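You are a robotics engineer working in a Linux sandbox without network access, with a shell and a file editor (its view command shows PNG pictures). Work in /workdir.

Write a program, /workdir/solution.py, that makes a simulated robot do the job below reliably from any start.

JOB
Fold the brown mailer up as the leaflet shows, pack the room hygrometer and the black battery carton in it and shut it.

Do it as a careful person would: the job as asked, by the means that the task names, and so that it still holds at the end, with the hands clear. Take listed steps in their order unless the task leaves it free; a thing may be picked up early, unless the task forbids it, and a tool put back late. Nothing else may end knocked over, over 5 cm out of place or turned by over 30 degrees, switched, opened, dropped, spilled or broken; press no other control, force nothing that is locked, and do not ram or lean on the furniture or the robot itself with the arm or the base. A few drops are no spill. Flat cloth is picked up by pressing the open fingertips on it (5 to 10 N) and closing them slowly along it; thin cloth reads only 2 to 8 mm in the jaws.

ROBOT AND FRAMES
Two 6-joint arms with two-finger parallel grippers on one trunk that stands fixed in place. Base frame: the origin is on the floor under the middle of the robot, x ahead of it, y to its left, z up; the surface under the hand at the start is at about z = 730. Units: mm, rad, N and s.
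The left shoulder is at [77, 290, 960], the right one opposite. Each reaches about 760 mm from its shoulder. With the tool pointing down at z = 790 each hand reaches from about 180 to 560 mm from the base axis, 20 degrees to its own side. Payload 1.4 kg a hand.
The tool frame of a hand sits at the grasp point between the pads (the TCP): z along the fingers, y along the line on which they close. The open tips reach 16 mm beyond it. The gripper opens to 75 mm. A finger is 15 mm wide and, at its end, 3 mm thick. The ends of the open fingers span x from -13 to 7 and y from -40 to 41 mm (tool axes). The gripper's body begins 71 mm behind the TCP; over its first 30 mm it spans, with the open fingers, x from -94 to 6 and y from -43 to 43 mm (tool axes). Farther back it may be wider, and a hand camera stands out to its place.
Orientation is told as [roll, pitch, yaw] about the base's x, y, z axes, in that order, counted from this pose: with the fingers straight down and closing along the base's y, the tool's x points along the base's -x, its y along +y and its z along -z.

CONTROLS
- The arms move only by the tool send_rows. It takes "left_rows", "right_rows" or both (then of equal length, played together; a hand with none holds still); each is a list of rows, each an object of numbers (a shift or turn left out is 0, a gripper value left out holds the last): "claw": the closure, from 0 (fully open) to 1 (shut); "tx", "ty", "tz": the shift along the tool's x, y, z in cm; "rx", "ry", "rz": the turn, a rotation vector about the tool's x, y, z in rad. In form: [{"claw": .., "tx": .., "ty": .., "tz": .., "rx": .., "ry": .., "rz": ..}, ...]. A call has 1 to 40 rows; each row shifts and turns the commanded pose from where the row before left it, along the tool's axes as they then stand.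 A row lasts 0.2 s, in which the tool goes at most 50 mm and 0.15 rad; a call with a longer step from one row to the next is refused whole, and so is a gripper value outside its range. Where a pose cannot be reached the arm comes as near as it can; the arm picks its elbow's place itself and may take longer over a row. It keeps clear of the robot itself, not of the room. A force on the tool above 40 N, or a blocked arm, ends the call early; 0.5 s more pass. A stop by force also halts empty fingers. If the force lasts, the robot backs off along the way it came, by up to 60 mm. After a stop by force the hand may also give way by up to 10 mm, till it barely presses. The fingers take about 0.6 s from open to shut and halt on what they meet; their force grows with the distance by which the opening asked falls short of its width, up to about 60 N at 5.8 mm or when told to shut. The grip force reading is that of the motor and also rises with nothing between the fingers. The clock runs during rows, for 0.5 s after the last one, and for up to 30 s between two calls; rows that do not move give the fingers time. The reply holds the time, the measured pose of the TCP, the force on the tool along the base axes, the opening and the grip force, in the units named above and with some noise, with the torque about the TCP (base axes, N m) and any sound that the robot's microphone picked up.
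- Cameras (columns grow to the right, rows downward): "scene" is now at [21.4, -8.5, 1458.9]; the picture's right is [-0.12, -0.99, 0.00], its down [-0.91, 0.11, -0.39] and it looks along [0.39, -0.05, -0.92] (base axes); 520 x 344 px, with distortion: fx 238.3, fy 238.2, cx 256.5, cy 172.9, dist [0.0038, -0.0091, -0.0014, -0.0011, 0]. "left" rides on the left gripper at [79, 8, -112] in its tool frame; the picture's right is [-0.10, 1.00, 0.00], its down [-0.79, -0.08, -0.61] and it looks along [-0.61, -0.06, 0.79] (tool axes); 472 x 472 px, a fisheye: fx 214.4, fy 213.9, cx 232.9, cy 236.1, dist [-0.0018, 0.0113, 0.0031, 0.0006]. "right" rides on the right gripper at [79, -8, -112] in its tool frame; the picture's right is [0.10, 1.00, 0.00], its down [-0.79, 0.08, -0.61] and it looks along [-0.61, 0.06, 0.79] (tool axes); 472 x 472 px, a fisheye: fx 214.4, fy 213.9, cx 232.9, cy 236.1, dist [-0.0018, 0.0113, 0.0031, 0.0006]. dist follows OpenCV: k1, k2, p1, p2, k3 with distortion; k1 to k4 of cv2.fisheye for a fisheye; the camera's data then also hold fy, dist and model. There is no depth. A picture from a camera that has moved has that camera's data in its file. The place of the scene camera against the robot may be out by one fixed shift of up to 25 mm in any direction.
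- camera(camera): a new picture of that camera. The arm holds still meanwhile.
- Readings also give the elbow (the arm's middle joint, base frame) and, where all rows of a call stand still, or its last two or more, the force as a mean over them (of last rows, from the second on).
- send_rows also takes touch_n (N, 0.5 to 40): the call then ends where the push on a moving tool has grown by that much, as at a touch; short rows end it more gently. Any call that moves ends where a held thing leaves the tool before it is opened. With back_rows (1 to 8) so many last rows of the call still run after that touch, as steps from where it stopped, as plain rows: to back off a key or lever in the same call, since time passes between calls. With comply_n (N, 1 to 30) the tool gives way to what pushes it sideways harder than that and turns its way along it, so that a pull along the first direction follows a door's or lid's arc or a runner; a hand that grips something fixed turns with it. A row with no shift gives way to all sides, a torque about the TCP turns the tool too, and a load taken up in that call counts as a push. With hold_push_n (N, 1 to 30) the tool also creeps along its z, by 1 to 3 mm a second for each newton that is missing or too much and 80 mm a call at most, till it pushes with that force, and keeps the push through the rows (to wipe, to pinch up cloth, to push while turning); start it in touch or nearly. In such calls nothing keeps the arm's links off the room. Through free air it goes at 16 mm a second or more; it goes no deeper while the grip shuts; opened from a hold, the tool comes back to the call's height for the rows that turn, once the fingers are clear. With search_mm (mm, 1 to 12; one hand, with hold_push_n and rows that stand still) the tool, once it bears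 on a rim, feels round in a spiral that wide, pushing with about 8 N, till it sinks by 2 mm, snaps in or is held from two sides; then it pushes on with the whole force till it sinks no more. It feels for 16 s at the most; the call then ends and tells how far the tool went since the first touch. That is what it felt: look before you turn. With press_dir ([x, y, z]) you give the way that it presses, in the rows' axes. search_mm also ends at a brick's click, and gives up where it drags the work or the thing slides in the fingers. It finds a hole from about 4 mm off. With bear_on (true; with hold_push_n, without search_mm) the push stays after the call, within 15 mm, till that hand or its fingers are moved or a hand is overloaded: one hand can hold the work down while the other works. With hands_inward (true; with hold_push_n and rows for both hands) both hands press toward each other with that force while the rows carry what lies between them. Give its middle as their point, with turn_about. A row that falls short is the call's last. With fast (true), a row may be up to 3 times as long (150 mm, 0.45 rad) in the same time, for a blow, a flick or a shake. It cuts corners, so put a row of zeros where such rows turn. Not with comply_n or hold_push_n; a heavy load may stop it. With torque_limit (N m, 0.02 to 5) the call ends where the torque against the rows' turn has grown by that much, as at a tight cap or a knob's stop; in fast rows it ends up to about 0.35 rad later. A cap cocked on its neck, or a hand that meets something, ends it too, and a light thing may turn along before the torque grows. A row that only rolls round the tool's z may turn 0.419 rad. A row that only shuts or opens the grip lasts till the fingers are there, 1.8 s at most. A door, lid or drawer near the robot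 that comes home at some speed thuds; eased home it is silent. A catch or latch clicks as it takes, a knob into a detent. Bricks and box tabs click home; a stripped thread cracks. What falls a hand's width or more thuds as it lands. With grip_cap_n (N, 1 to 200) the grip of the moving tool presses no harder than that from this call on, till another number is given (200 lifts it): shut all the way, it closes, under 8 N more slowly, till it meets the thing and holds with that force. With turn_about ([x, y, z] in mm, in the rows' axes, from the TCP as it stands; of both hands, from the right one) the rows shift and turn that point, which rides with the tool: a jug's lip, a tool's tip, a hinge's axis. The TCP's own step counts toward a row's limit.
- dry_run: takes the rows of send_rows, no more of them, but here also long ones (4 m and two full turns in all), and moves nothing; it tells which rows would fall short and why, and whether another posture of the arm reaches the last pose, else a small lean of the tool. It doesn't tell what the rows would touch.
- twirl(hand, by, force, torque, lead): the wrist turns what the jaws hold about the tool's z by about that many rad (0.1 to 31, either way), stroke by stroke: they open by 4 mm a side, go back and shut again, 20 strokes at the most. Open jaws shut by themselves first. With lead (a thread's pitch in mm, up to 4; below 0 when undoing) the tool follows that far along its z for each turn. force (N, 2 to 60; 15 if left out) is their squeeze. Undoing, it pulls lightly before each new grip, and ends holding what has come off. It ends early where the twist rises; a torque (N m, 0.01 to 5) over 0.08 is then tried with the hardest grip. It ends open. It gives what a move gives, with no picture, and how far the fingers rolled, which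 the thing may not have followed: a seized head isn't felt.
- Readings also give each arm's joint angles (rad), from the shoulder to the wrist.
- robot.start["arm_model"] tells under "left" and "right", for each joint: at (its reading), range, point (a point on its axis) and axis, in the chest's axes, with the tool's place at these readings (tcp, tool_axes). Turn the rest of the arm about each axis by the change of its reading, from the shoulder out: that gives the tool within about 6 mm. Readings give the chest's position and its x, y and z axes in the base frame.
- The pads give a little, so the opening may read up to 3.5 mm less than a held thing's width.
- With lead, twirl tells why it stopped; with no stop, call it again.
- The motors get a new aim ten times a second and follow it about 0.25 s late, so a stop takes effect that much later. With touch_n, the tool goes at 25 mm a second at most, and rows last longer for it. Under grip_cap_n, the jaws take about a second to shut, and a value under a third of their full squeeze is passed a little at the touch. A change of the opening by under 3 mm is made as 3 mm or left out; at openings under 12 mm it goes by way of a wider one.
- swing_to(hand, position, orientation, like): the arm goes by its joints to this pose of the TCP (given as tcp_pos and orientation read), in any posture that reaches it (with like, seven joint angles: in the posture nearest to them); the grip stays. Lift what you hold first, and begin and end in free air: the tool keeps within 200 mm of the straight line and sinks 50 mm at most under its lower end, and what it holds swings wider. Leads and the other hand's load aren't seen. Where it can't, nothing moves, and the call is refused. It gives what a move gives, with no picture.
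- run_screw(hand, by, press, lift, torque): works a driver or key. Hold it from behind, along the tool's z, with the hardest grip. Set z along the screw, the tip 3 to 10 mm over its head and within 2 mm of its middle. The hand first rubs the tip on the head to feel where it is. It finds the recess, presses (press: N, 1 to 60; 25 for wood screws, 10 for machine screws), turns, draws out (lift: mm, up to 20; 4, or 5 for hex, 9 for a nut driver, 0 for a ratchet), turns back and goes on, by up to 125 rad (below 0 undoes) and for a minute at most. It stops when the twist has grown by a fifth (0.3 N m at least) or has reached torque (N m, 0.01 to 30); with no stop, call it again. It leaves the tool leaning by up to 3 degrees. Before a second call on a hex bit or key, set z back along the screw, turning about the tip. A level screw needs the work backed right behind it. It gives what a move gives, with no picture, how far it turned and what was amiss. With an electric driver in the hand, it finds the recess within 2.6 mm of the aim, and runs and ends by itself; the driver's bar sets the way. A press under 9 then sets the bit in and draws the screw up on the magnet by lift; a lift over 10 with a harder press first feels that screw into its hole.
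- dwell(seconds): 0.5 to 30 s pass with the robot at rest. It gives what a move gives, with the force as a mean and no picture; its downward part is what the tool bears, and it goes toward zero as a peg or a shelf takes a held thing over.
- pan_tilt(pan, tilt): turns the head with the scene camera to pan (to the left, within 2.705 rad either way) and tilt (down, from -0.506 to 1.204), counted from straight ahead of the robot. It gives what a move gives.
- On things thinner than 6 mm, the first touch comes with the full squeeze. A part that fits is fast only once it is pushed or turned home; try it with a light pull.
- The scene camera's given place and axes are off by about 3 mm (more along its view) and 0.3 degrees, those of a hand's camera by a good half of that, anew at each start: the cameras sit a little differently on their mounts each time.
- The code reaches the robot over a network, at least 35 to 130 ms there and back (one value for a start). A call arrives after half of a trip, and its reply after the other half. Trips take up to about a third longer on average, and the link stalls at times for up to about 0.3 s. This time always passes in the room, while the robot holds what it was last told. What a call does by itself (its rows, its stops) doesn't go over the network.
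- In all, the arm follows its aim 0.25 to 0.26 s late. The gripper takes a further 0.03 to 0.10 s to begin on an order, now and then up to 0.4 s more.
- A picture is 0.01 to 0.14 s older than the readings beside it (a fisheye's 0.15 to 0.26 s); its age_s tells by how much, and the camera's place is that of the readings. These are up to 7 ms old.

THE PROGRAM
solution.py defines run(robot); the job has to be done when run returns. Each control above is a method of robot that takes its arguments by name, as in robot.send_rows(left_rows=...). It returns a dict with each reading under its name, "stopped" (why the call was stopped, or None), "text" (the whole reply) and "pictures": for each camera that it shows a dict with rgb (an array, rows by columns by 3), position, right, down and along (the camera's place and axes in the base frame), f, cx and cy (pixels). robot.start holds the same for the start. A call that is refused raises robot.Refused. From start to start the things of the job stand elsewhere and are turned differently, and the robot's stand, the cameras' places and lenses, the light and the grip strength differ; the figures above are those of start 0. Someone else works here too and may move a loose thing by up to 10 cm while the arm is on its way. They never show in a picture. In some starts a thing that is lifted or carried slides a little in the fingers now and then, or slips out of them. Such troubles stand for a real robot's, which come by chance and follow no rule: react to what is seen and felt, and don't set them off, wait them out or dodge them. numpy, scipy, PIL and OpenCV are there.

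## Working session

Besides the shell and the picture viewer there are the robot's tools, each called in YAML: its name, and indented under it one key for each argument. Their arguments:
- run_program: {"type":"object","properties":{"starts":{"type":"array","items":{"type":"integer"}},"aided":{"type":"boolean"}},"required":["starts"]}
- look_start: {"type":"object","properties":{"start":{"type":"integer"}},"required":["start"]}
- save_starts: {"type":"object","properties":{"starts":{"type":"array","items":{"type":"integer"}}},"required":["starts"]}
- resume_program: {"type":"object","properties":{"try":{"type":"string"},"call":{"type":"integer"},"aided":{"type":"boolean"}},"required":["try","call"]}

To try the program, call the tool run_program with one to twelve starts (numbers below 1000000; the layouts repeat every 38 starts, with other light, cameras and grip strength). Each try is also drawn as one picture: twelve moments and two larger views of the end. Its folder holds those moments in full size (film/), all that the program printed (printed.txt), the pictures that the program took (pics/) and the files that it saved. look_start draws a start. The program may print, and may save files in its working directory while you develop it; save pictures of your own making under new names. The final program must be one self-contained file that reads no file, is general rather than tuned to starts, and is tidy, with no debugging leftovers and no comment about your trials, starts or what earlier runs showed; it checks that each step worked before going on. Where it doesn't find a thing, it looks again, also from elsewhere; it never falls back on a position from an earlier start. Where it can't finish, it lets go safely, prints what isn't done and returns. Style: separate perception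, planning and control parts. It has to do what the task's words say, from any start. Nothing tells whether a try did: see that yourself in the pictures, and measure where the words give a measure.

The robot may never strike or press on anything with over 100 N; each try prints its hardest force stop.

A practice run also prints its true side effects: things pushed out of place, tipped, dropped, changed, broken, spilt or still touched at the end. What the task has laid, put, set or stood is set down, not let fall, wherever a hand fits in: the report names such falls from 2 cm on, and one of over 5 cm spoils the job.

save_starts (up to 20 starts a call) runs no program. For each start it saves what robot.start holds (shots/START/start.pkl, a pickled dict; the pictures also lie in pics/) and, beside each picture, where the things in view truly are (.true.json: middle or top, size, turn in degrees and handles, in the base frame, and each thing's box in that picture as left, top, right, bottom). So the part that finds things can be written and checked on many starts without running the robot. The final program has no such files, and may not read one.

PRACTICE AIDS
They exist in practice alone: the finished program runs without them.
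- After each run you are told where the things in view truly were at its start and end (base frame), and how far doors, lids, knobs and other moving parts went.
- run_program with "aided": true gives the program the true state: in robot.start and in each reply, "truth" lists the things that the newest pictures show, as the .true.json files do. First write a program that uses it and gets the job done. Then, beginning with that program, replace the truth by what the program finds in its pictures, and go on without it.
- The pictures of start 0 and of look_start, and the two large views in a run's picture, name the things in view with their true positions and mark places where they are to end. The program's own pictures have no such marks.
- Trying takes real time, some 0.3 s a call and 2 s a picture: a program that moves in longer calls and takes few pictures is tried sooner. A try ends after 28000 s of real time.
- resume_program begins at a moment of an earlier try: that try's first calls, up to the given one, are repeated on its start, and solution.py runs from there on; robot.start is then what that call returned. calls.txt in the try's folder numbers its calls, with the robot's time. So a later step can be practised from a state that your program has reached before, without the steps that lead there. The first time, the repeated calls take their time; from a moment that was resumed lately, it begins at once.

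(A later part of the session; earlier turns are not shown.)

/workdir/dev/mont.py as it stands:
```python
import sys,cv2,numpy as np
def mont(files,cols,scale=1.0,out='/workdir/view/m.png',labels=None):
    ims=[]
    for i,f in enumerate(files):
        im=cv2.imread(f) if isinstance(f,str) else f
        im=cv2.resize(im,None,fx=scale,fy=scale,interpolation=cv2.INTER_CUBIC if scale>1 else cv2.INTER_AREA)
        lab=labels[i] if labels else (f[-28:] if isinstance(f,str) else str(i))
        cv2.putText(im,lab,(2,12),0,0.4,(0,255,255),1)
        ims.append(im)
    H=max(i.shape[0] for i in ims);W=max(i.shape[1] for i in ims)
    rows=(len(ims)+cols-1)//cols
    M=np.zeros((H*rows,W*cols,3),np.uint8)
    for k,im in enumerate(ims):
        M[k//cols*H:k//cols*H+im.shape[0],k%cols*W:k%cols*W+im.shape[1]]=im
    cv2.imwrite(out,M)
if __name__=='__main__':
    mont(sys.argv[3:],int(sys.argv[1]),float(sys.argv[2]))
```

run_program:
  starts: [0]

```text
start 0: the program ran to its end; ended at 52 s after 59 calls; force stops 0; side effects: none; picture: runs/004_start0/film.png
truly, at the start (base frame, mm): brown mailer middle [339.0, -16.0, 731.0], turned -112.0 degrees; room hygrometer middle [310.0, 317.0, 740.0], turned 104.0 degrees; brown mailer inside top [343.0, -17.0, 733.0], turned -112.0 degrees; black battery carton middle [350.0, -377.0, 738.0], turned -1.0 degrees; brown mailer right back ear middle [379.0, -177.0, 731.0], turned to 0.0 degrees (shut 90.0, open 0.0); brown mailer right wall top middle [274.0, -178.0, 731.0], turned to 0.0 degrees (shut 90.0, open 0.0); brown mailer right outer wall middle [287.0, -146.0, 731.0], turned to 0.0 degrees (shut 90.0, open 0.0); brown mailer right inner wall middle [261.0, -210.0, 731.0], turned to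 0.0 degrees (shut 90.0, open 0.0); brown mailer right lid wing middle [476.0, -201.0, 731.0], turned to 0.0 degrees (shut 90.0, open 0.0); brown mailer right front ear middle [199.0, -105.0, 731.0], turned to -0.0 degrees (shut 90.0, open 0.0); brown mailer back wall middle [430.0, -52.0, 731.0], turned to -0.0 degrees (shut 90.0, open 0.0); brown mailer left front ear middle [300.0, 146.0, 731.0], turned to -0.0 degrees (shut 90.0, open 0.0); brown mailer left outer wall middle [391.0, 114.0, 731.0], turned to 0.0 degrees (shut 90.0, open 0.0); brown mailer left wall top middle [404.0, 147.0, 731.0], turned to 0.0 degrees (shut 90.0, open 0.0); brown mailer lid middle [520.0, -88.0, 731.0], turned to 0.0 degrees (shut 90.0, open 0.0); brown mailer left inner wall middle [417.0, 179.0, 731.0], turned to 0.0 degrees (shut 90.0, open 0.0)
truly, at the end (base frame, mm): brown mailer middle [339.0, -16.0, 731.0], turned -112.0 degrees; room hygrometer middle [310.0, 317.0, 740.0], turned 104.0 degrees; brown mailer inside top [343.0, -17.0, 733.0], turned -112.0 degrees; black battery carton middle [350.0, -377.0, 738.0], turned -1.0 degrees; brown mailer left lid wing middle [566.0, 23.0, 731.0], turned to 0.0 degrees (shut 90.0, open 0.0); brown mailer left back ear middle [479.0, 73.0, 731.0], turned to 0.0 degrees (shut 90.0, open 0.0); brown mailer lid middle [520.0, -88.0, 731.0], turned to 0.0 degrees (shut 90.0, open 0.0); brown mailer back wall middle [430.0, -52.0, 731.0], turned to -0.0 degrees (shut 90.0, open 0.0); brown mailer left outer wall middle [391.0, 114.0, 731.0], turned to 0.0 degrees (shut 90.0, open 0.0); shield roof middle [395.0, 448.0, 738.0], turned -90.0 degrees; brown mailer tuck flap middle [606.0, -123.0, 731.0], turned to -0.0 degrees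 (shut 90.0, open 0.0); brown mailer left wall top middle [404.0, 147.0, 731.0], turned to 0.0 degrees (shut 90.0, open 0.0); thumb nut middle [468.0, 420.0, 737.0], turned -90.0 degrees; brown mailer left inner wall middle [417.0, 179.0, 731.0], turned to 0.0 degrees (shut 90.0, open 0.0); leaflet middle [773.0, 16.0, 863.0], turned -95.0 degrees; brown mailer right lid wing middle [476.0, -201.0, 731.0], turned to 0.0 degrees (shut 90.0, open 0.0)
truly, parts that move: brown mailer right back ear turns from 90 (shut) to 0 (open) degrees: 0 at the start, 0 to 0 on the way, 0 at the end; brown mailer right wall top turns from 90 (shut) to 0 (open) degrees: 0 at the start, 0 to 0 on the way, 0 at the end; brown mailer right outer wall turns from 90 (shut) to 0 (open) degrees: 0 at the start, 0 to 0 on the way, 0 at the end; brown mailer right inner wall turns from 90 (shut) to 0 (open) degrees: 0 at the start, 0 to 0 on the way, 0 at the end; brown mailer right lid wing turns from 90 (shut) to 0 (open) degrees: 0 at the start, 0 to 0 on the way, 0 at the end; brown mailer right front ear turns from 90 (shut) to 0 (open) degrees: -0 at the start, -0 to -0 on the way, -0 at the end; brown mailer back wall turns from 90 (shut) to 0 (open) degrees: -0 at the start, -0 to -0 on the way, -0 at the end; brown mailer left front ear turns from 90 (shut) to 0 (open) degrees: -0 at the start, -0 to -0 on the way, -0 at the end
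e 31.2 []
   -> [496.0, 2.0, 903.6] [-0.04, -0.375, 0.011] [5.2, 3.6, 1.3] None 32.0 []
   -> [494.4, 1.7, 901.5] [-0.042, -0.372, 0.009] [6.0, 3.8, 1.2] None 32.7 []
   -> [491.5, 0.8, 901.8] [-0.04, -0.372, 0.009] [5.3, 4.6, 1.2] None 33.5 []
   -> [490.6, 0.3, 901.9] [-0.038, -0.373, 0.007] [6.7, 5.0, 1.0] None 34.3 []
   -> [488.6, -1.0, 901.0] [-0.04, -0.372, 0.007] [6.1, 4.4, 0.9] None 35.0 []
   -> [487.1, -1.6, 900.2] [-0.04, -0.37, 0.005] [5.9, 4.1, 0.8] None 35.8 []
   -> [487.9, -1.4, 900.4] [-0.038, -0.373, 0.003] [-0.7, -0.7, -1.1] None 36.6 []
   -> [493.1, 1.7, 909.7] [-0.019, -0.396, -0.004] [-2.3, -2.3, -1.9] None 37.3 []
   -> [495.6, 2.1, 917.0] [-0.01, -0.407, -0.009] [-4.4, -2.7, -1.4] None 38.1 []
   -> [499.0, 4.4, 929.0] [0.007, -0.426, -0.016] [-4.3, -3.3, -1.2] None 38.8 []
   -> [498.5, 3.6, 927.2] [0.0, -0.419, -0.014] [-5.6, -4.0, -2.1] None 39.6 []
   -> [499.7, 4.5, 928.1] [0.0, -0.419, -0.014] [-4.9, -3.6, -0.9] None 40.5 []
   -> [502.5, 4.8, 929.1] [0.005, -0.422, -0.017] [-3.9, -3.2, -1.0] None 41.3 []
   -> [504.0, 6.0, 929.6] [0.005, -0.424, -0.019] [-3.2, -1.9, 0.0] None 42.0 []
   -> [503.1, 5.2, 928.8] [0.002, -0.419, -0.017] [-2.1, -0.9, 0.6] None 42.9 []
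   -> [503.5, 4.7, 928.7] [0.002, -0.419, -0.017] [-2.6, -1.9, 0.8] None 43.7 []
   -> [503.4, 4.7, 926.7] [0.0, -0.415, -0.017] [-1.7, -0.4, -0.1] None 44.6 []
   -> [502.7, 4.1, 921.9] [-0.005, -0.408, -0.015] [0.8, 0.2, 1.5] None 45.4 []
   -> [504.4, 4.4, 921.9] [-0.002, -0.412, -0.017] [0.3, 0.8, 1.3] None 46.3 []
   -> [505.4, 3.6, 920.8] [-0.002, -0.412, -0.017] [-1.7, -2.0, 0.6] None 47.0 []
   -> [507.4, 4.7, 917.0] [-0.002, -0.412, -0.017] [-4.2, -3.2, -0.1] None 47.8 []
   -> [508.6, 6.5, 919.4] [0.004, -0.42, -0.019] [-3.6, -2.2, 0.0] None 48.6 []
   -> [508.3, 7.0, 918.6] [0.003, -0.419, -0.017] [-2.3, -1.7, 0.3] None 49.4 []
   -> [510.7, 9.2, 920.0] [0.011, -0.429, -0.021] [-1.9, -1.3, 0.3] None 50.1 []
   -> [508.7, 9.0, 918.4] [0.005, -0.421, -0.016] [-0.9, -1.2, 1.1] None 50.9 []
   -> [507.7, 8.6, 918.3] [0.004, -0.419, -0.016] [-0.7, -1.6, -0.1] None 51.6 []
{'stopped': None, 'text': "right hand would fall short: row 1 (row 1: the arm can't take that pose from this posture; short by 300.0 mm and 0.0 rad; no clear posture reaches the last pose from here)", 'right hand would fall short': "row 1 (row 1: the arm can't take that pose from this posture; short by 300.0 mm and 0.0 rad; no clear posture reaches the last pose from here)", 'pictures': {}}
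```

```bash
cd /workdir; head -40 runs/004_start0/printed.txt; python3 dev/mont.py 3 1.1 runs/004_start0/pics/0[0-9][1-9]_right.png runs/004_start0/pics/0[1-9]0_right.png;
```

```text
GO left [330. 350. 950.] [0, 0, 0]
   -> [329.4, 349.1, 956.8] [0.015, -0.009, 0.028] [-0.3, -0.4, 1.1] None 1.8 []
   -> [329.9, 349.3, 955.9] [0.009, -0.008, 0.007] [-0.5, -1.1, 1.0] None 2.7 []
GO right [450. -30. 950.] [0, 0, 0]
   -> [423.1, -73.2, 950.7] [0.017, -0.024, 0.016] [-5.4, -3.4, -0.9] None 4.3 ['right hand out of reach, approached as far as the arm can: row 5 (row 5: joint 4 at its end (1 is at the shoulder); short by 18.0 mm and 0.0 rad)']
   -> [420.8, -74.2, 952.3] [0.012, -0.014, 0.01] [-5.0, -3.6, -1.8] None 5.2 []
GO right [450. -30. 950.] [0, 0, 0]
   -> [422.6, -72.5, 952.2] [0.012, -0.014, 0.008] [-6.2, -3.1, -1.3] None 6.1 ['right hand out of reach, approached as far as the arm can: row 1 (row 1: joint 4 at its end (1 is at the shoulder); short by 24.0 mm and 0.017 rad)']
   -> [422.6, -72.4, 952.2] [0.012, -0.015, 0.008] [-4.4, -2.9, -1.3] None 7.0 []
GO right [450. -30. 950.] [0, 0, 0]
   -> [422.4, -71.9, 951.9] [0.014, -0.016, 0.003] [-4.5, -3.1, -1.9] None 7.8 ['right hand out of reach, approached as far as the arm can: row 1 (row 1: joint 4 at its end (1 is at the shoulder); short by 23.0 mm and 0.017 rad)']
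   -> [422.4, -71.8, 951.8] [0.014, -0.014, 0.003] [-4.0, -3.3, -2.2] None 8.7 []
GO right [ 560.   20. 1000.] [0, -1.2, 0]
   -> [556.9, 21.3, 980.0] [-0.023, -1.145, 0.028] [3.0, 2.5, 1.6] None 11.1 []
   -> [561.6, 21.7, 987.1] [-0.011, -1.181, 0.012] [2.7, 1.4, 1.2] None 12.0 []
GO right [ 660.   40. 1040.] [0, -1.3, 0]
   -> [661.2, 43.3, 1065.2] [0.173, -1.354, -0.182] [-3.3, -2.4, -0.6] None 13.8 []
   -> [659.9, 42.0, 1068.9] [0.146, -1.352, -0.156] [-1.5, -0.2, 1.2] None 14.7 []
GO right [ 690.   80. 1040.] [0, -1.3, 0]
   -> [662.2, 43.6, 1051.0] [0.045, -1.328, -0.056] [-3.5, -1.3, -0.7] None 15.5 ['right hand out of reach, approached as far as the arm can: row 1 (row 1: the arm is stretched; short by 16.0 mm and 0.017 rad)']
   -> [661.9, 43.5, 1051.7] [0.049, -1.33, -0.059] [-2.8, -1.1, 0.1] None 16.5 []
GO right [ 690.  -20. 1040.] [0, -1.3, 0]
   -> [689.5, -20.4, 1018.1] [-0.078, -1.258, 0.065] [5.9, 3.4, 0.9] None 17.9 []
   -> [689.6, -19.6, 1017.3] [-0.076, -1.255, 0.072] [5.9, 3.3, 1.5] None 18.8 []
GO right [660. -20. 980.] [0, -1.4, 0]
   -> [659.3, -19.8, 960.0] [-0.112, -1.341, 0.129] [5.9, 2.8, -1.5] None 20.0 []
   -> [662.3, -18.4, 975.2] [-0.012, -1.385, 0.03] [4.8, 2.4, -0.7] None 21.0 []
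GO right [660.  80. 980.] [0, -1.4, 0]
   -> [659.2, 78.6, 1014.3] [0.272, -1.464, -0.257] [-4.8, -3.8, 0.0] None 22.6 []
   -> [658.3, 77.0, 1012.1] [0.171, -1.457, -0.168] [-4.9, -3.8, -1.1] None 23.6 []
GO right [640.  80. 900.] [0, -1.4, 0]
   -> [639.7, 79.8, 902.6] [-0.087, -1.379, 0.089] [-0.6, 0.4, 1.3] None 25.4 []
   -> [640.2, 80.3, 904.5] [-0.045, -1.388, 0.049] [-0.3, 1.0, 1.4] None 26.3 []
GO right [450. -30. 950.] [0, 0, 0]
   -> [509.8, 9.9, 936.7] [0.016, -0.459, -0.01] [-1.3, -1.0, -0.1] None 28.7 ["right hand out of reach, approached as far as the arm can: row 9 (row 9: the arm can't take that pose from this posture; short by 9.0 mm and 0.052 rad)"]
   -> [506.4, 8.9, 935.8] [0.014, -0.444, -0.009] [-0.4, -0.6, 1.2] None 29.7 []
   -> [499.7, 4.2, 920.9] [-0.019, -0.401, 0.005] [1.2, 0.8, 0.1] None 30.4 []
   -> [497.0, 2.4, 909.2] [-0.035, -0.383, 0.011] [3.8, 4.1, 0.4] None 31.2 []
   -> [496.0, 2.0, 903.6] [-0.04, -0.375, 0.011] [5.2, 3.6, 1.3] None 32.0 []
   -> [494.4, 1.7, 901.5] [-0.042, -0.372, 0.009] [6.0, 3.8, 1.2] None 32.7 [][ WARN:0@0.111] global loadsave.cpp:275 findDecoder imread_('runs/004_start0/pics/0[1-9]0_right.png'): can't open/read file: check file path/integrity
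Traceback (most recent call last):
  File "/workdir/dev/mont.py", line 17, in <module>
    mont(sys.argv[3:],int(sys.argv[1]),float(sys.argv[2]))
    ~~~~^^^^^^^^^^^^^^^^^^^^^^^^^^^^^^^^^^^^^^^^^^^^^^^^^^
  File "/workdir/dev/mont.py", line 6, in mont
    im=cv2.resize(im,None,fx=scale,fy=scale,interpolation=cv2.INTER_CUBIC if scale>1 else cv2.INTER_AREA)
cv2.error: OpenCV(4.12.0) /io/opencv/modules/imgproc/src/resize.cpp:4208: error: (-215:Assertion failed) !ssize.empty() in function 'resize'
```

View /workdir/view/m.png

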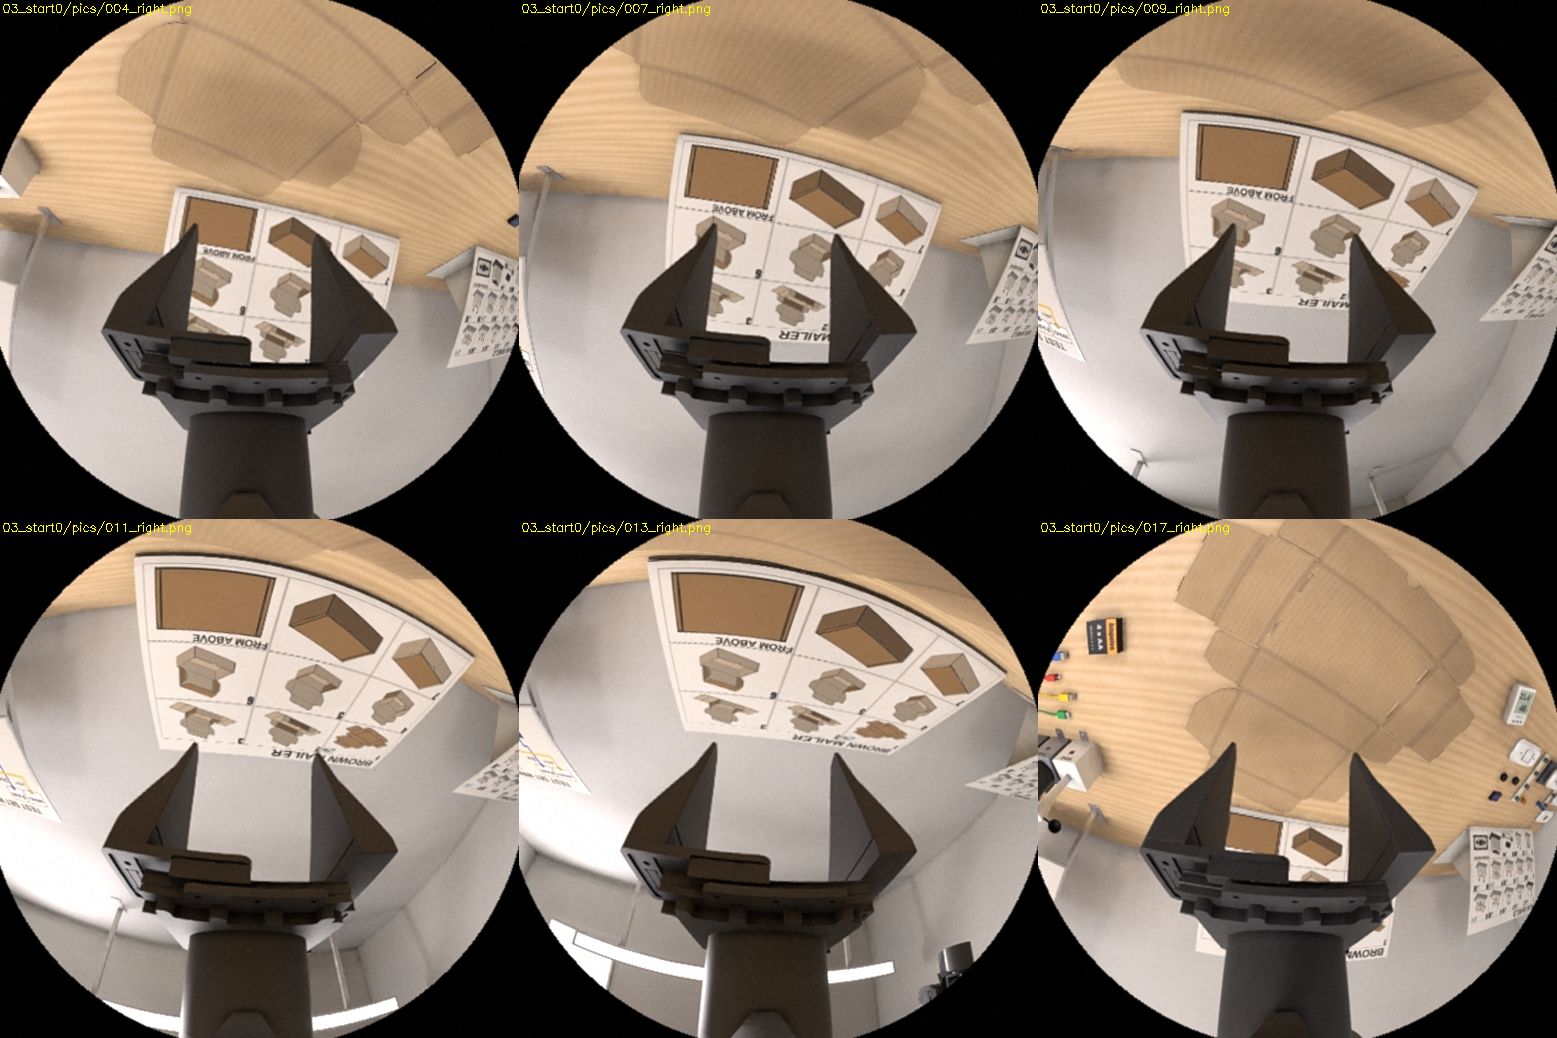

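```bash
cd /workdir; ls runs/004_start0/pics/*.png; python3 - <<'E'
import cv2,glob,sys
sys.path.insert(0,'dev')
from mont import mont
fs=sorted(glob.glob('/workdir/runs/004_start0/pics/*_right.png'))[1:]
mont([cv2.imread(f)[::-1,::-1][190:,40:440].copy() for f in fs],2,2)
E
```

```text
runs/004_start0/pics/000_left.png
runs/004_start0/pics/000_right.png
runs/004_start0/pics/000_scene.png
runs/004_start0/pics/015_right.png
runs/004_start0/pics/019_right.png
runs/004_start0/pics/022_right.png
runs/004_start0/pics/025_right.png
runs/004_start0/pics/029_right.png
runs/004_start0/pics/032_right.png
```

View /workdir/view/m.png

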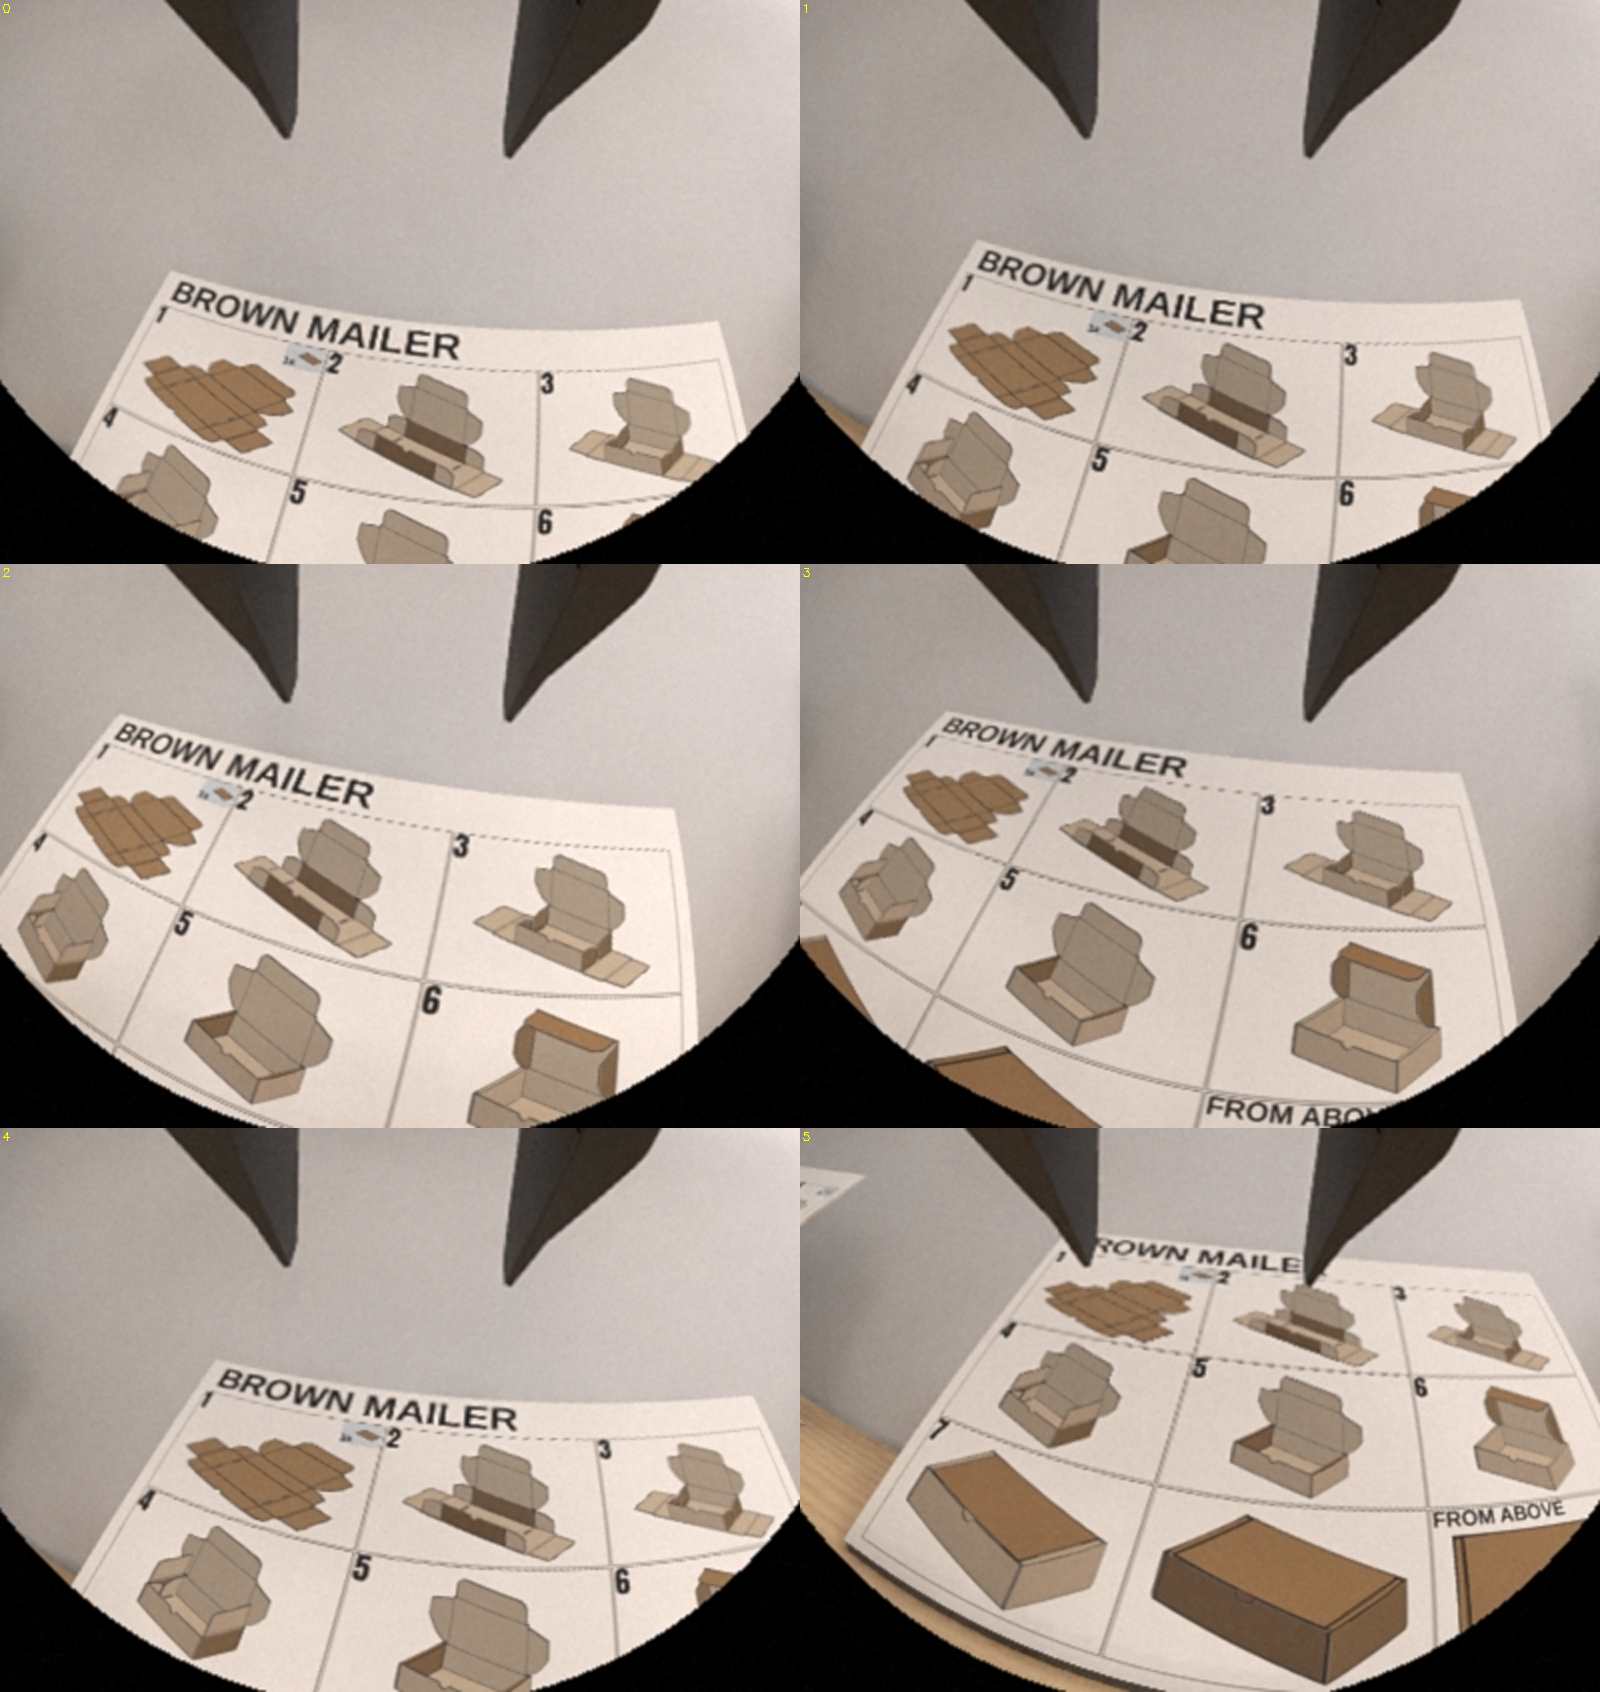

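```bash
cd /workdir; which gcc g++ cc clang; python3 -c "
import pkgutil; print([m.name for m in pkgutil.iter_modules() if 'site-packages' in str(m.module_finder)])"; python3 - <<'E'
import json,numpy as np,collections
D=collections.defaultdict(list)
for s in range(38):
    t=json.load(open(f'/workdir/shots/{s}/pics/000_scene.true.json'))['things']
    b=t[0]; c=np.array(b['centre']); a=np.radians(b['yaw'])
    # refine yaw with axes
    R=np.array([[np.cos(a),np.sin(a),0],[-np.sin(a),np.cos(a),0],[0,0,1]])
    for x in t:
        if x['name'].startswith('brown mailer ') :
            n=x['name'][13:]
            for k in ('centre','pivot','top'):
                if k in x: D[n,k].append(R@(np.array(x[k])-c))
            if 'handles' in x: D[n,'handle'].append(R@(np.array(x['handles'][0])-c))
            if 'axis' in x: D[n,'axis'].append(R@(np.array(x['axis'])))
for k in sorted(D): print(k,len(D[k]),np.round(np.mean(D[k],0),1),np.round(np.std(D[k],0),1))
E
```

```text
['OpenGL', 'PIL', 'absl', 'etils', 'fsspec', 'glfw', 'importlib_resources', 'mujoco', 'numpy', 'scipy', 'typing_extensions', 'zipp']
('back wall', 'axis') 32 [1. 0. 0.] [0. 0. 0.]
('back wall', 'centre') 32 [ 0.  98.2  0. ] [0.7 0.4 0. ]
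('back wall', 'pivot') 32 [ 0.  66.5  0. ] [0.6 0.4 0. ]
('front wall', 'axis') 32 [-1. -0.  0.] [0. 0. 0.]
('front wall', 'centre') 32 [  0.1 -97.8   0. ] [0.5 0.4 0. ]
('front wall', 'pivot') 32 [  0.  -66.5   0. ] [0.5 0.4 0. ]
('inside', 'top') 38 [0. 4. 2.] [0.5 0.4 0. ]
('left back ear', 'axis') 25 [-0.  1.  0.] [0. 0. 0.]
('left back ear', 'centre') 25 [-134.9   96.8    0. ] [0.8 1.  0. ]
('left back ear', 'handle') 25 [-159.4   92.8    0. ] [0.7 1.1 0. ]
('left back ear', 'pivot') 25 [-104.9   98.7    0. ] [0.8 0.8 0. ]
('left front ear', 'axis') 31 [0. 1. 0.] [0. 0. 0.]
('left front ear', 'centre') 31 [-134.9  -96.7    0. ] [0.6 0.7 0. ]
('left front ear', 'handle') 31 [-159.4  -92.6    0. ] [0.5 0.9 0. ]
('left front ear', 'pivot') 31 [-104.9  -98.7    0. ] [0.6 0.6 0. ]
('left inner wall', 'axis') 35 [-0.  1.  0.] [0. 0. 0.]
('left inner wall', 'centre') 35 [-209.1   -0.     0. ] [0.4 1.2 0. ]
('left inner wall', 'handle') 35 [-232.4   -0.     0. ] [0.4 1.2 0. ]
('left inner wall', 'pivot') 35 [-1.781e+02 -1.000e-01  0.000e+00] [0.4 1.  0. ]
('left lid wing', 'axis') 12 [-0.  1.  0.] [0. 0. 0.]
('left lid wing', 'centre') 12 [-120.6  195.9    0. ] [1.4 0.8 0. ]
('left lid wing', 'handle') 12 [-143.   210.1    0. ] [1.3 1.  0. ]
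('left lid wing', 'pivot') 12 [-97.  192.6   0. ] [1.3 0.7 0. ]
('left outer wall', 'axis') 33 [-0.  1.  0.] [0. 0. 0.]
('left outer wall', 'centre') 33 [-139.8   -0.     0. ] [0.4 0.9 0. ]
('left outer wall', 'pivot') 33 [-1.083e+02 -1.000e-01  0.000e+00] [0.4 0.8 0. ]
('left wall top', 'axis') 33 [-0.  1.  0.] [0. 0. 0.]
('left wall top', 'centre') 33 [-174.9   -0.     0. ] [0.4 1.1 0. ]
('left wall top', 'pivot') 33 [-171.3   -0.     0. ] [0.5 1.  0. ]
('lid', 'axis') 9 [1. 0. 0.] [0. 0. 0.]
('lid', 'centre') 9 [1.000e-01 1.945e+02 0.000e+00] [1.  0.3 0. ]
('lid', 'pivot') 9 [  0.4 129.4   0. ] [0.8 0.2 0. ]
('right back ear', 'axis') 23 [ 0. -1.  0.] [0. 0. 0.]
('right back ear', 'centre') 23 [134.7  96.9   0. ] [0.7 0.6 0. ]
('right back ear', 'handle') 23 [159.4  93.    0. ] [0.6 0.8 0. ]
('right back ear', 'pivot') 23 [104.8  98.9   0. ] [0.7 0.6 0. ]
('right front ear', 'axis') 31 [ 0. -1.  0.] [0. 0. 0.]
('right front ear', 'centre') 31 [134.9 -96.7   0. ] [0.6 0.6 0. ]
('right front ear', 'handle') 31 [159.5 -92.7   0. ] [0.5 0.9 0. ]
('right front ear', 'pivot') 31 [104.9 -98.7   0. ] [0.6 0.7 0. ]
('right inner wall', 'axis') 29 [ 0. -1.  0.] [0. 0. 0.]
('right inner wall', 'centre') 29 [2.093e+02 1.000e-01 0.000e+00] [0.4 1.  0. ]
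('right inner wall', 'handle') 29 [2.324e+02 1.000e-01 0.000e+00] [0.4 1.2 0. ]
('right inner wall', 'pivot') 29 [1.782e+02 1.000e-01 0.000e+00] [0.4 1.  0. ]
('right lid wing', 'axis') 9 [ 0. -1.  0.] [0. 0. 0.]
('right lid wing', 'centre') 9 [120.8 196.    0. ] [0.7 0.5 0. ]
('right lid wing', 'handle') 9 [143.2 210.3   0. ] [0.7 0.6 0. ]
('right lid wing', 'pivot') 9 [ 97.2 192.7   0. ] [0.8 0.3 0. ]
('right outer wall', 'axis') 28 [ 0. -1.  0.] [0. 0. 0.]
('right outer wall', 'centre') 28 [140.1  -0.    0. ] [0.4 0.7 0. ]
('right outer wall', 'pivot') 28 [108.3   0.    0. ] [0.4 0.6 0. ]
('right wall top', 'axis') 28 [ 0. -1.  0.] [0. 0. 0.]
('right wall top', 'centre') 28 [1.75e+02 1.00e-01 0.00e+00] [0.4 1.  0. ]
('right wall top', 'pivot') 28 [171.4   0.    0. ] [0.4 0.9 0. ]
('tuck flap', 'axis') 1 [1. 0. 0.] [0. 0. 0.]
('tuck flap', 'centre') 1 [ -1.6 287.1   0. ] [0. 0. 0.]
('tuck flap', 'handle') 1 [ -1.1 307.4   0. ] [0. 0. 0.]
('tuck flap', 'pivot') 1 [ -1.3 258.7   0. ] [0. 0. 0.]which: no gcc in (/usr/local/sbin:/usr/local/bin:/usr/sbin:/usr/bin:/sbin:/bin)
which: no g++ in (/usr/local/sbin:/usr/local/bin:/usr/sbin:/usr/bin:/sbin:/bin)
which: no cc in (/usr/local/sbin:/usr/local/bin:/usr/sbin:/usr/bin:/sbin:/bin)
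which: no clang in (/usr/local/sbin:/usr/local/bin:/usr/sbin:/usr/bin:/sbin:/bin)
```

```bash
cd /workdir; cat > dev/kin0.py <<'E'
import pickle,numpy as np
from scipy.spatial.transform import Rotation as Ro
np.set_printoptions(precision=3,suppress=True,linewidth=160)
def tozero(m):
    q=np.array(m['at']);P=np.array(m['point']);A=np.array(m['axis']);t=np.array(m['tcp']);T=np.array(m['tool_axes']).T
    P=P.copy();A=A.copy()
    tgt=np.array([0,0,0,np.pi/2,0,np.pi/2,0])
    for i in range(7):
        if i==2: continue
        R=Ro.from_rotvec(A[i]/np.linalg.norm(A[i])*(tgt[i]-q[i])).as_matrix()
        for j in range(i+1,7):
            P[j]=P[i]+R@(P[j]-P[i]);A[j]=R@A[j]
        t=P[i]+R@(t-P[i]);T=R@T
    return P,A,t,T
for s in [0,1,2,3]:
    d=pickle.load(open(f'/workdir/shots/{s}/start.pkl','rb'))
    for h in ['left','right']:
        P,A,t,T=tozero(d['arm_model'][h])
        if s==0: print(h,'\n',np.c_[P,A],'\n',t,'\n',T)
        else: print(h,t,P[6],d['chest position'],d[h+'_tcp_pos'],d[h+'_orientation'])
for s in range(38):
    d=pickle.load(open(f'/workdir/shots/{s}/start.pkl','rb'))
    print(s,d['chest position'],d['left_tcp_pos'],d['right_tcp_pos'],np.round(d['left_orientation'],1),np.round(d['right_orientation'],1),d['pictures']['scene']['position'],d['pictures']['scene']['f'],d['pictures']['left']['f'],d['pictures']['left']['rgb'].shape[0],d['head pan, tilt'])
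E
python3 dev/kin0.py
```

```text
left 
 [[ 60.    300.    -40.9     0.      0.     -1.   ]
 [ 79.97  299.99    0.     -0.      1.      0.   ]
 [ 79.97  299.99    0.      0.      0.      0.   ]
 [ 80.038 299.958 264.065  -0.      1.      0.   ]
 [324.928 299.979 324.015  -0.      1.      0.   ]
 [398.922 299.96  363.594  -0.     -0.      1.   ]
 [434.232 299.974 324.091  -1.      0.     -0.   ]] 
 [565.243 300.001 280.096] 
 [[ 0.  0.  1.]
 [ 0.  1. -0.]
 [-1.  0.  0.]]
right 
 [[  60.    -300.     -40.9      0.       0.       1.   ]
 [  80.057 -299.955   -0.       0.       1.       0.   ]
 [  80.057 -299.955   -0.       0.       0.       0.   ]
 [  80.024 -299.979  263.957    0.       1.      -0.   ]
 [ 324.944 -299.981  323.979    0.       1.      -0.   ]
 [ 398.951 -300.036  363.516   -0.       0.      -1.   ]
 [ 434.245 -299.992  323.99     1.      -0.      -0.   ]] 
 [ 565.275 -300.005  279.981] 
 [[-0.  0.  1.]
 [-0.  1. -0.]
 [-1. -0. -0.]]
left [565.257 299.937 280.   ] [434.265 300.002 324.063] [0.0, -0.1, 960.0] [303.4, 134.0, 991.9] [-0.009, 0.009, -0.009]
right [ 565.237 -300.     279.986] [ 434.269 -300.     323.99 ] [0.0, -0.1, 960.0] [258.2, -86.3, 995.4] [-0.002, -0.004, 0.017]
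left [565.319 299.976 280.023] [434.28  299.947 324.012] [-0.1, -0.1, 960.0] [266.5, 52.7, 997.8] [-0.009, 0.004, -0.014]
right [ 565.352 -300.09   279.877] [ 434.352 -300.001  323.891] [-0.1, -0.1, 960.0] [328.6, -217.3, 996.4] [0.011, 0.002, 0.005]
left [565.251 300.04  280.008] [434.3   300.025 323.998] [0.1, -0.1, 959.8] [312.6, 299.6, 942.4] [0.01, -0.009, -0.011]
right [ 565.246 -299.996  280.093] [ 434.167 -300.029  324.026] [0.1, -0.1, 959.8] [384.1, -431.7, 942.3] [-0.017, -0.016, -0.011]
0 [-0.1, -0.1, 959.8] [303.6, 140.5, 1010.5] [337.8, -203.3, 940.7] [ 0. -0. -0.] [0. 0. 0.] [  21.4   -8.5 1458.9] 238.3 214.4 472 [-0.126, 1.169]
1 [0.0, -0.1, 960.0] [303.4, 134.0, 991.9] [258.2, -86.3, 995.4] [-0.  0. -0.] [-0. -0.  0.] [  19.5    6.  1457.4] 232.8 214.4 472 [0.091, 1.192]
2 [-0.1, -0.1, 960.0] [266.5, 52.7, 997.8] [328.6, -217.3, 996.4] [-0.  0. -0.] [0. 0. 0.] [  27.9   -5.6 1463.6] 216.9 214.4 472 [-0.075, 1.105]
3 [0.1, -0.1, 959.8] [312.6, 299.6, 942.4] [384.1, -431.7, 942.3] [ 0. -0. -0.] [-0. -0. -0.] [  32.    24.2 1470.3] 248.5 214.4 472 [0.3, 1.018]
4 [-0.0, -0.1, 960.0] [383.0, 198.4, 942.2] [356.3, -166.3, 941.7] [ 0. -0. -0.] [0. 0. 0.] [  26.7   -3.4 1462.5] 238.3 214.4 472 [-0.047, 1.119]
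5 [0.1, -0.1, 959.8] [208.4, 514.9, 978.8] [269.1, -43.3, 964.9] [0. 0. 0.] [-0. -0.  0.] [  26.5   12.4 1463.1] 277.9 214.4 472 [0.169, 1.11]
6 [-0.0, -0.0, 960.0] [339.3, 203.7, 941.9] [275.3, -447.0, 982.4] [ 0. -0. -0.] [-0.  0. -0.] [  28.6    3.8 1464.1] 224.0 214.4 472 [0.051, 1.098]
7 [0.0, 0.0, 960.0] [336.5, 204.8, 940.2] [267.7, -40.7, 941.1] [ 0.  0. -0.] [-0.  0.  0.] [  28.2   10.8 1464.4] 264.0 214.4 472 [0.145, 1.094]
8 [-0.0, 0.0, 959.9] [359.6, 233.5, 940.7] [351.8, -482.5, 940.6] [ 0.  0. -0.] [-0. -0. -0.] [  35.9   24.5 1474.2] 210.4 214.4 472 [0.291, 0.972]
9 [-0.1, -0.1, 960.0] [330.4, 522.3, 943.7] [260.0, -465.7, 1011.0] [ 0. -0.  0.] [-0.  0. -0.] [  41.7  -19.5 1478.9] 231.6 214.4 472 [-0.22, 0.916]
10 [-0.1, -0.1, 960.0] [331.0, 212.7, 940.6] [266.7, -48.1, 940.9] [-0.  0. -0.] [-0. -0.  0.] [  24.    11.6 1461.2] 210.9 214.4 472 [0.164, 1.138]
11 [-0.1, 0.0, 960.1] [293.2, 161.1, 984.9] [268.8, -45.6, 940.9] [ 0. -0. -0.] [-0. -0.  0.] [  23.7   17.3 1461.8] 224.9 214.4 472 [0.243, 1.127]
12 [-0.3, 0.2, 960.1] [325.2, 61.2, 944.2] [356.3, -240.7, 940.9] [-0.  0. -0.] [0. 0. 0.] [  19.1   -7.6 1457.3] 232.0 214.4 472 [-0.117, 1.194]
13 [-0.0, 0.1, 959.9] [299.2, 147.1, 971.3] [255.4, -89.5, 1010.6] [-0.  0. -0.] [0. 0. 0.] [  22.3   10.6 1459.8] 210.4 214.4 472 [0.154, 1.157]
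14 [0.0, 0.1, 960.0] [217.9, 506.7, 964.3] [368.9, -456.2, 941.1] [ 0. -0.  0.] [-0. -0. -0.] [  18.9   -2.5 1456.9] 211.8 214.4 472 [-0.038, 1.201]
15 [-0.0, 0.0, 959.9] [345.6, 189.9, 966.6] [316.7, -100.7, 941.9] [ 0. -0. -0.] [-0.  0.  0.] [  25.9   18.5 1463.8] 230.4 214.4 472 [0.251, 1.101]
16 [-0.1, -0.0, 960.1] [306.8, 128.8, 981.2] [255.3, -87.8, 1011.4] [-0.  0. -0.] [0. 0. 0.] [  29.7    3.9 1464.9] 217.7 214.4 472 [0.052, 1.086]
17 [-0.0, -0.1, 959.9] [325.0, 83.4, 940.9] [335.9, -205.9, 940.7] [ 0. -0. -0.] [0. 0. 0.] [  28.    -4.5 1463.6] 243.9 214.4 472 [-0.061, 1.103]
18 [-0.1, -0.1, 960.1] [329.5, 297.5, 963.3] [267.3, -56.3, 1001.8] [ 0.  0. -0.] [-0. -0.  0.] [  31.9   20.5 1469.1] 224.5 214.4 472 [0.257, 1.031]
19 [0.1, 0.1, 960.1] [267.4, 43.4, 942.7] [339.1, -266.9, 980.7] [-0.  0. -0.] [-0. -0.  0.] [  29.   -19.3 1466.4] 278.2 214.4 472 [-0.251, 1.066]
20 [0.1, 0.1, 960.1] [285.2, 421.9, 965.8] [232.4, -499.8, 984.0] [0. 0. 0.] [-0.  0. -0.] [  22.3   -3.1 1459.3] 277.3 214.4 472 [-0.045, 1.164]
21 [-0.2, -0.1, 959.9] [324.5, 66.4, 943.0] [291.3, -160.7, 983.7] [-0.  0. -0.] [0. 0. 0.] [  13.8  -16.8 1455.1] 252.1 214.4 472 [-0.274, 1.229]
22 [0.0, 0.1, 960.1] [297.8, 261.1, 940.1] [396.3, -403.3, 931.8] [ 0.  0. -0.] [-0.  0. -0.] [  28.1    5.1 1463.8] 210.5 214.4 472 [0.068, 1.101]
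23 [0.0, -0.0, 959.9] [352.7, 177.3, 941.7] [301.9, -139.9, 983.0] [ 0. -0. -0.] [0. 0. 0.] [  20.8   12.1 1458.8] 239.0 214.4 472 [0.178, 1.169]
24 [0.0, -0.3, 959.9] [344.2, 195.6, 940.2] [308.7, -125.5, 968.9] [ 0. -0. -0.] [0. 0. 0.] [  28.4    9.1 1464.2] 275.2 214.4 472 [0.12, 1.094]
25 [0.1, -0.0, 959.9] [360.0, 322.5, 940.3] [268.4, -20.2, 942.1] [-0.  0. -0.] [0. 0. 0.] [  30.7   23.2 1468.8] 219.3 214.4 472 [0.293, 1.037]
26 [-0.1, 0.0, 960.1] [310.5, 116.6, 941.6] [310.9, -115.8, 941.8] [-0.  0. -0.] [0. 0. 0.] [  20.7   -2.1 1458. ] 263.2 214.4 472 [-0.031, 1.183]
27 [0.0, -0.1, 959.9] [278.7, 182.7, 1021.1] [315.7, -100.0, 965.6] [-0.  0. -0.] [0. 0. 0.] [  24.5   13.3 1461.7] 252.0 214.4 472 [0.187, 1.129]
28 [0.1, -0.0, 959.8] [297.8, 258.2, 995.9] [326.4, -69.0, 940.9] [-0.  0. -0.] [-0. -0.  0.] [  20.1   15.3 1458.8] 226.1 214.4 472 [0.227, 1.171]
29 [0.0, -0.0, 959.9] [288.3, 319.1, 996.2] [268.0, -27.7, 941.7] [ 0.  0. -0.] [0. 0. 0.] [  16.     7.7 1455.3] 239.1 214.4 472 [0.122, 1.225]
30 [-0.0, -0.0, 960.2] [261.2, 85.0, 1012.8] [255.8, -473.6, 1016.0] [ 0. -0. -0.] [-0.  0. -0.] [  28.6    2.1 1464. ] 265.1 214.4 472 [0.028, 1.098]
31 [-0.1, -0.1, 960.0] [297.5, 149.6, 978.1] [309.8, -111.1, 942.6] [-0.  0. -0.] [-0.  0.  0.] [  18.     1.9 1456.2] 248.1 214.4 472 [0.03, 1.211]
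32 [-0.0, -0.1, 960.0] [280.3, 434.0, 968.9] [241.7, -488.0, 1003.5] [0. 0. 0.] [-0.  0. -0.] [  17.2  -14.9 1456.8] 248.9 214.4 472 [-0.232, 1.201]
33 [-0.1, -0.1, 959.9] [332.5, 211.9, 941.2] [267.5, -34.0, 941.6] [-0.  0. -0.] [0. 0. 0.] [  22.8   19.9 1461.6] 234.2 214.4 472 [0.281, 1.131]
34 [0.0, -0.0, 960.0] [272.1, 10.1, 943.2] [199.9, -521.6, 984.2] [-0. -0. -0.] [-0.  0. -0.] [  29.5   -6.9 1465.1] 273.2 214.4 472 [-0.091, 1.084]
35 [-0.2, 0.0, 959.8] [359.7, 162.9, 942.0] [315.8, -537.0, 942.8] [ 0. -0. -0.] [-0. -0. -0.] [  36.9    5.4 1471.6] 270.5 214.4 472 [0.065, 1.002]
36 [0.2, -0.2, 959.9] [260.0, 463.6, 962.8] [266.4, -462.9, 1008.3] [-0.  0.  0.] [-0.  0. -0.] [  24.6    3.9 1461. ] 231.7 214.4 472 [0.054, 1.14]
37 [0.0, -0.1, 960.0] [297.6, 259.9, 967.1] [326.1, -70.8, 940.7] [-0.  0. -0.] [-0. -0.  0.] [  24.3    9.9 1461.2] 233.8 214.4 472 [0.14, 1.136]
```

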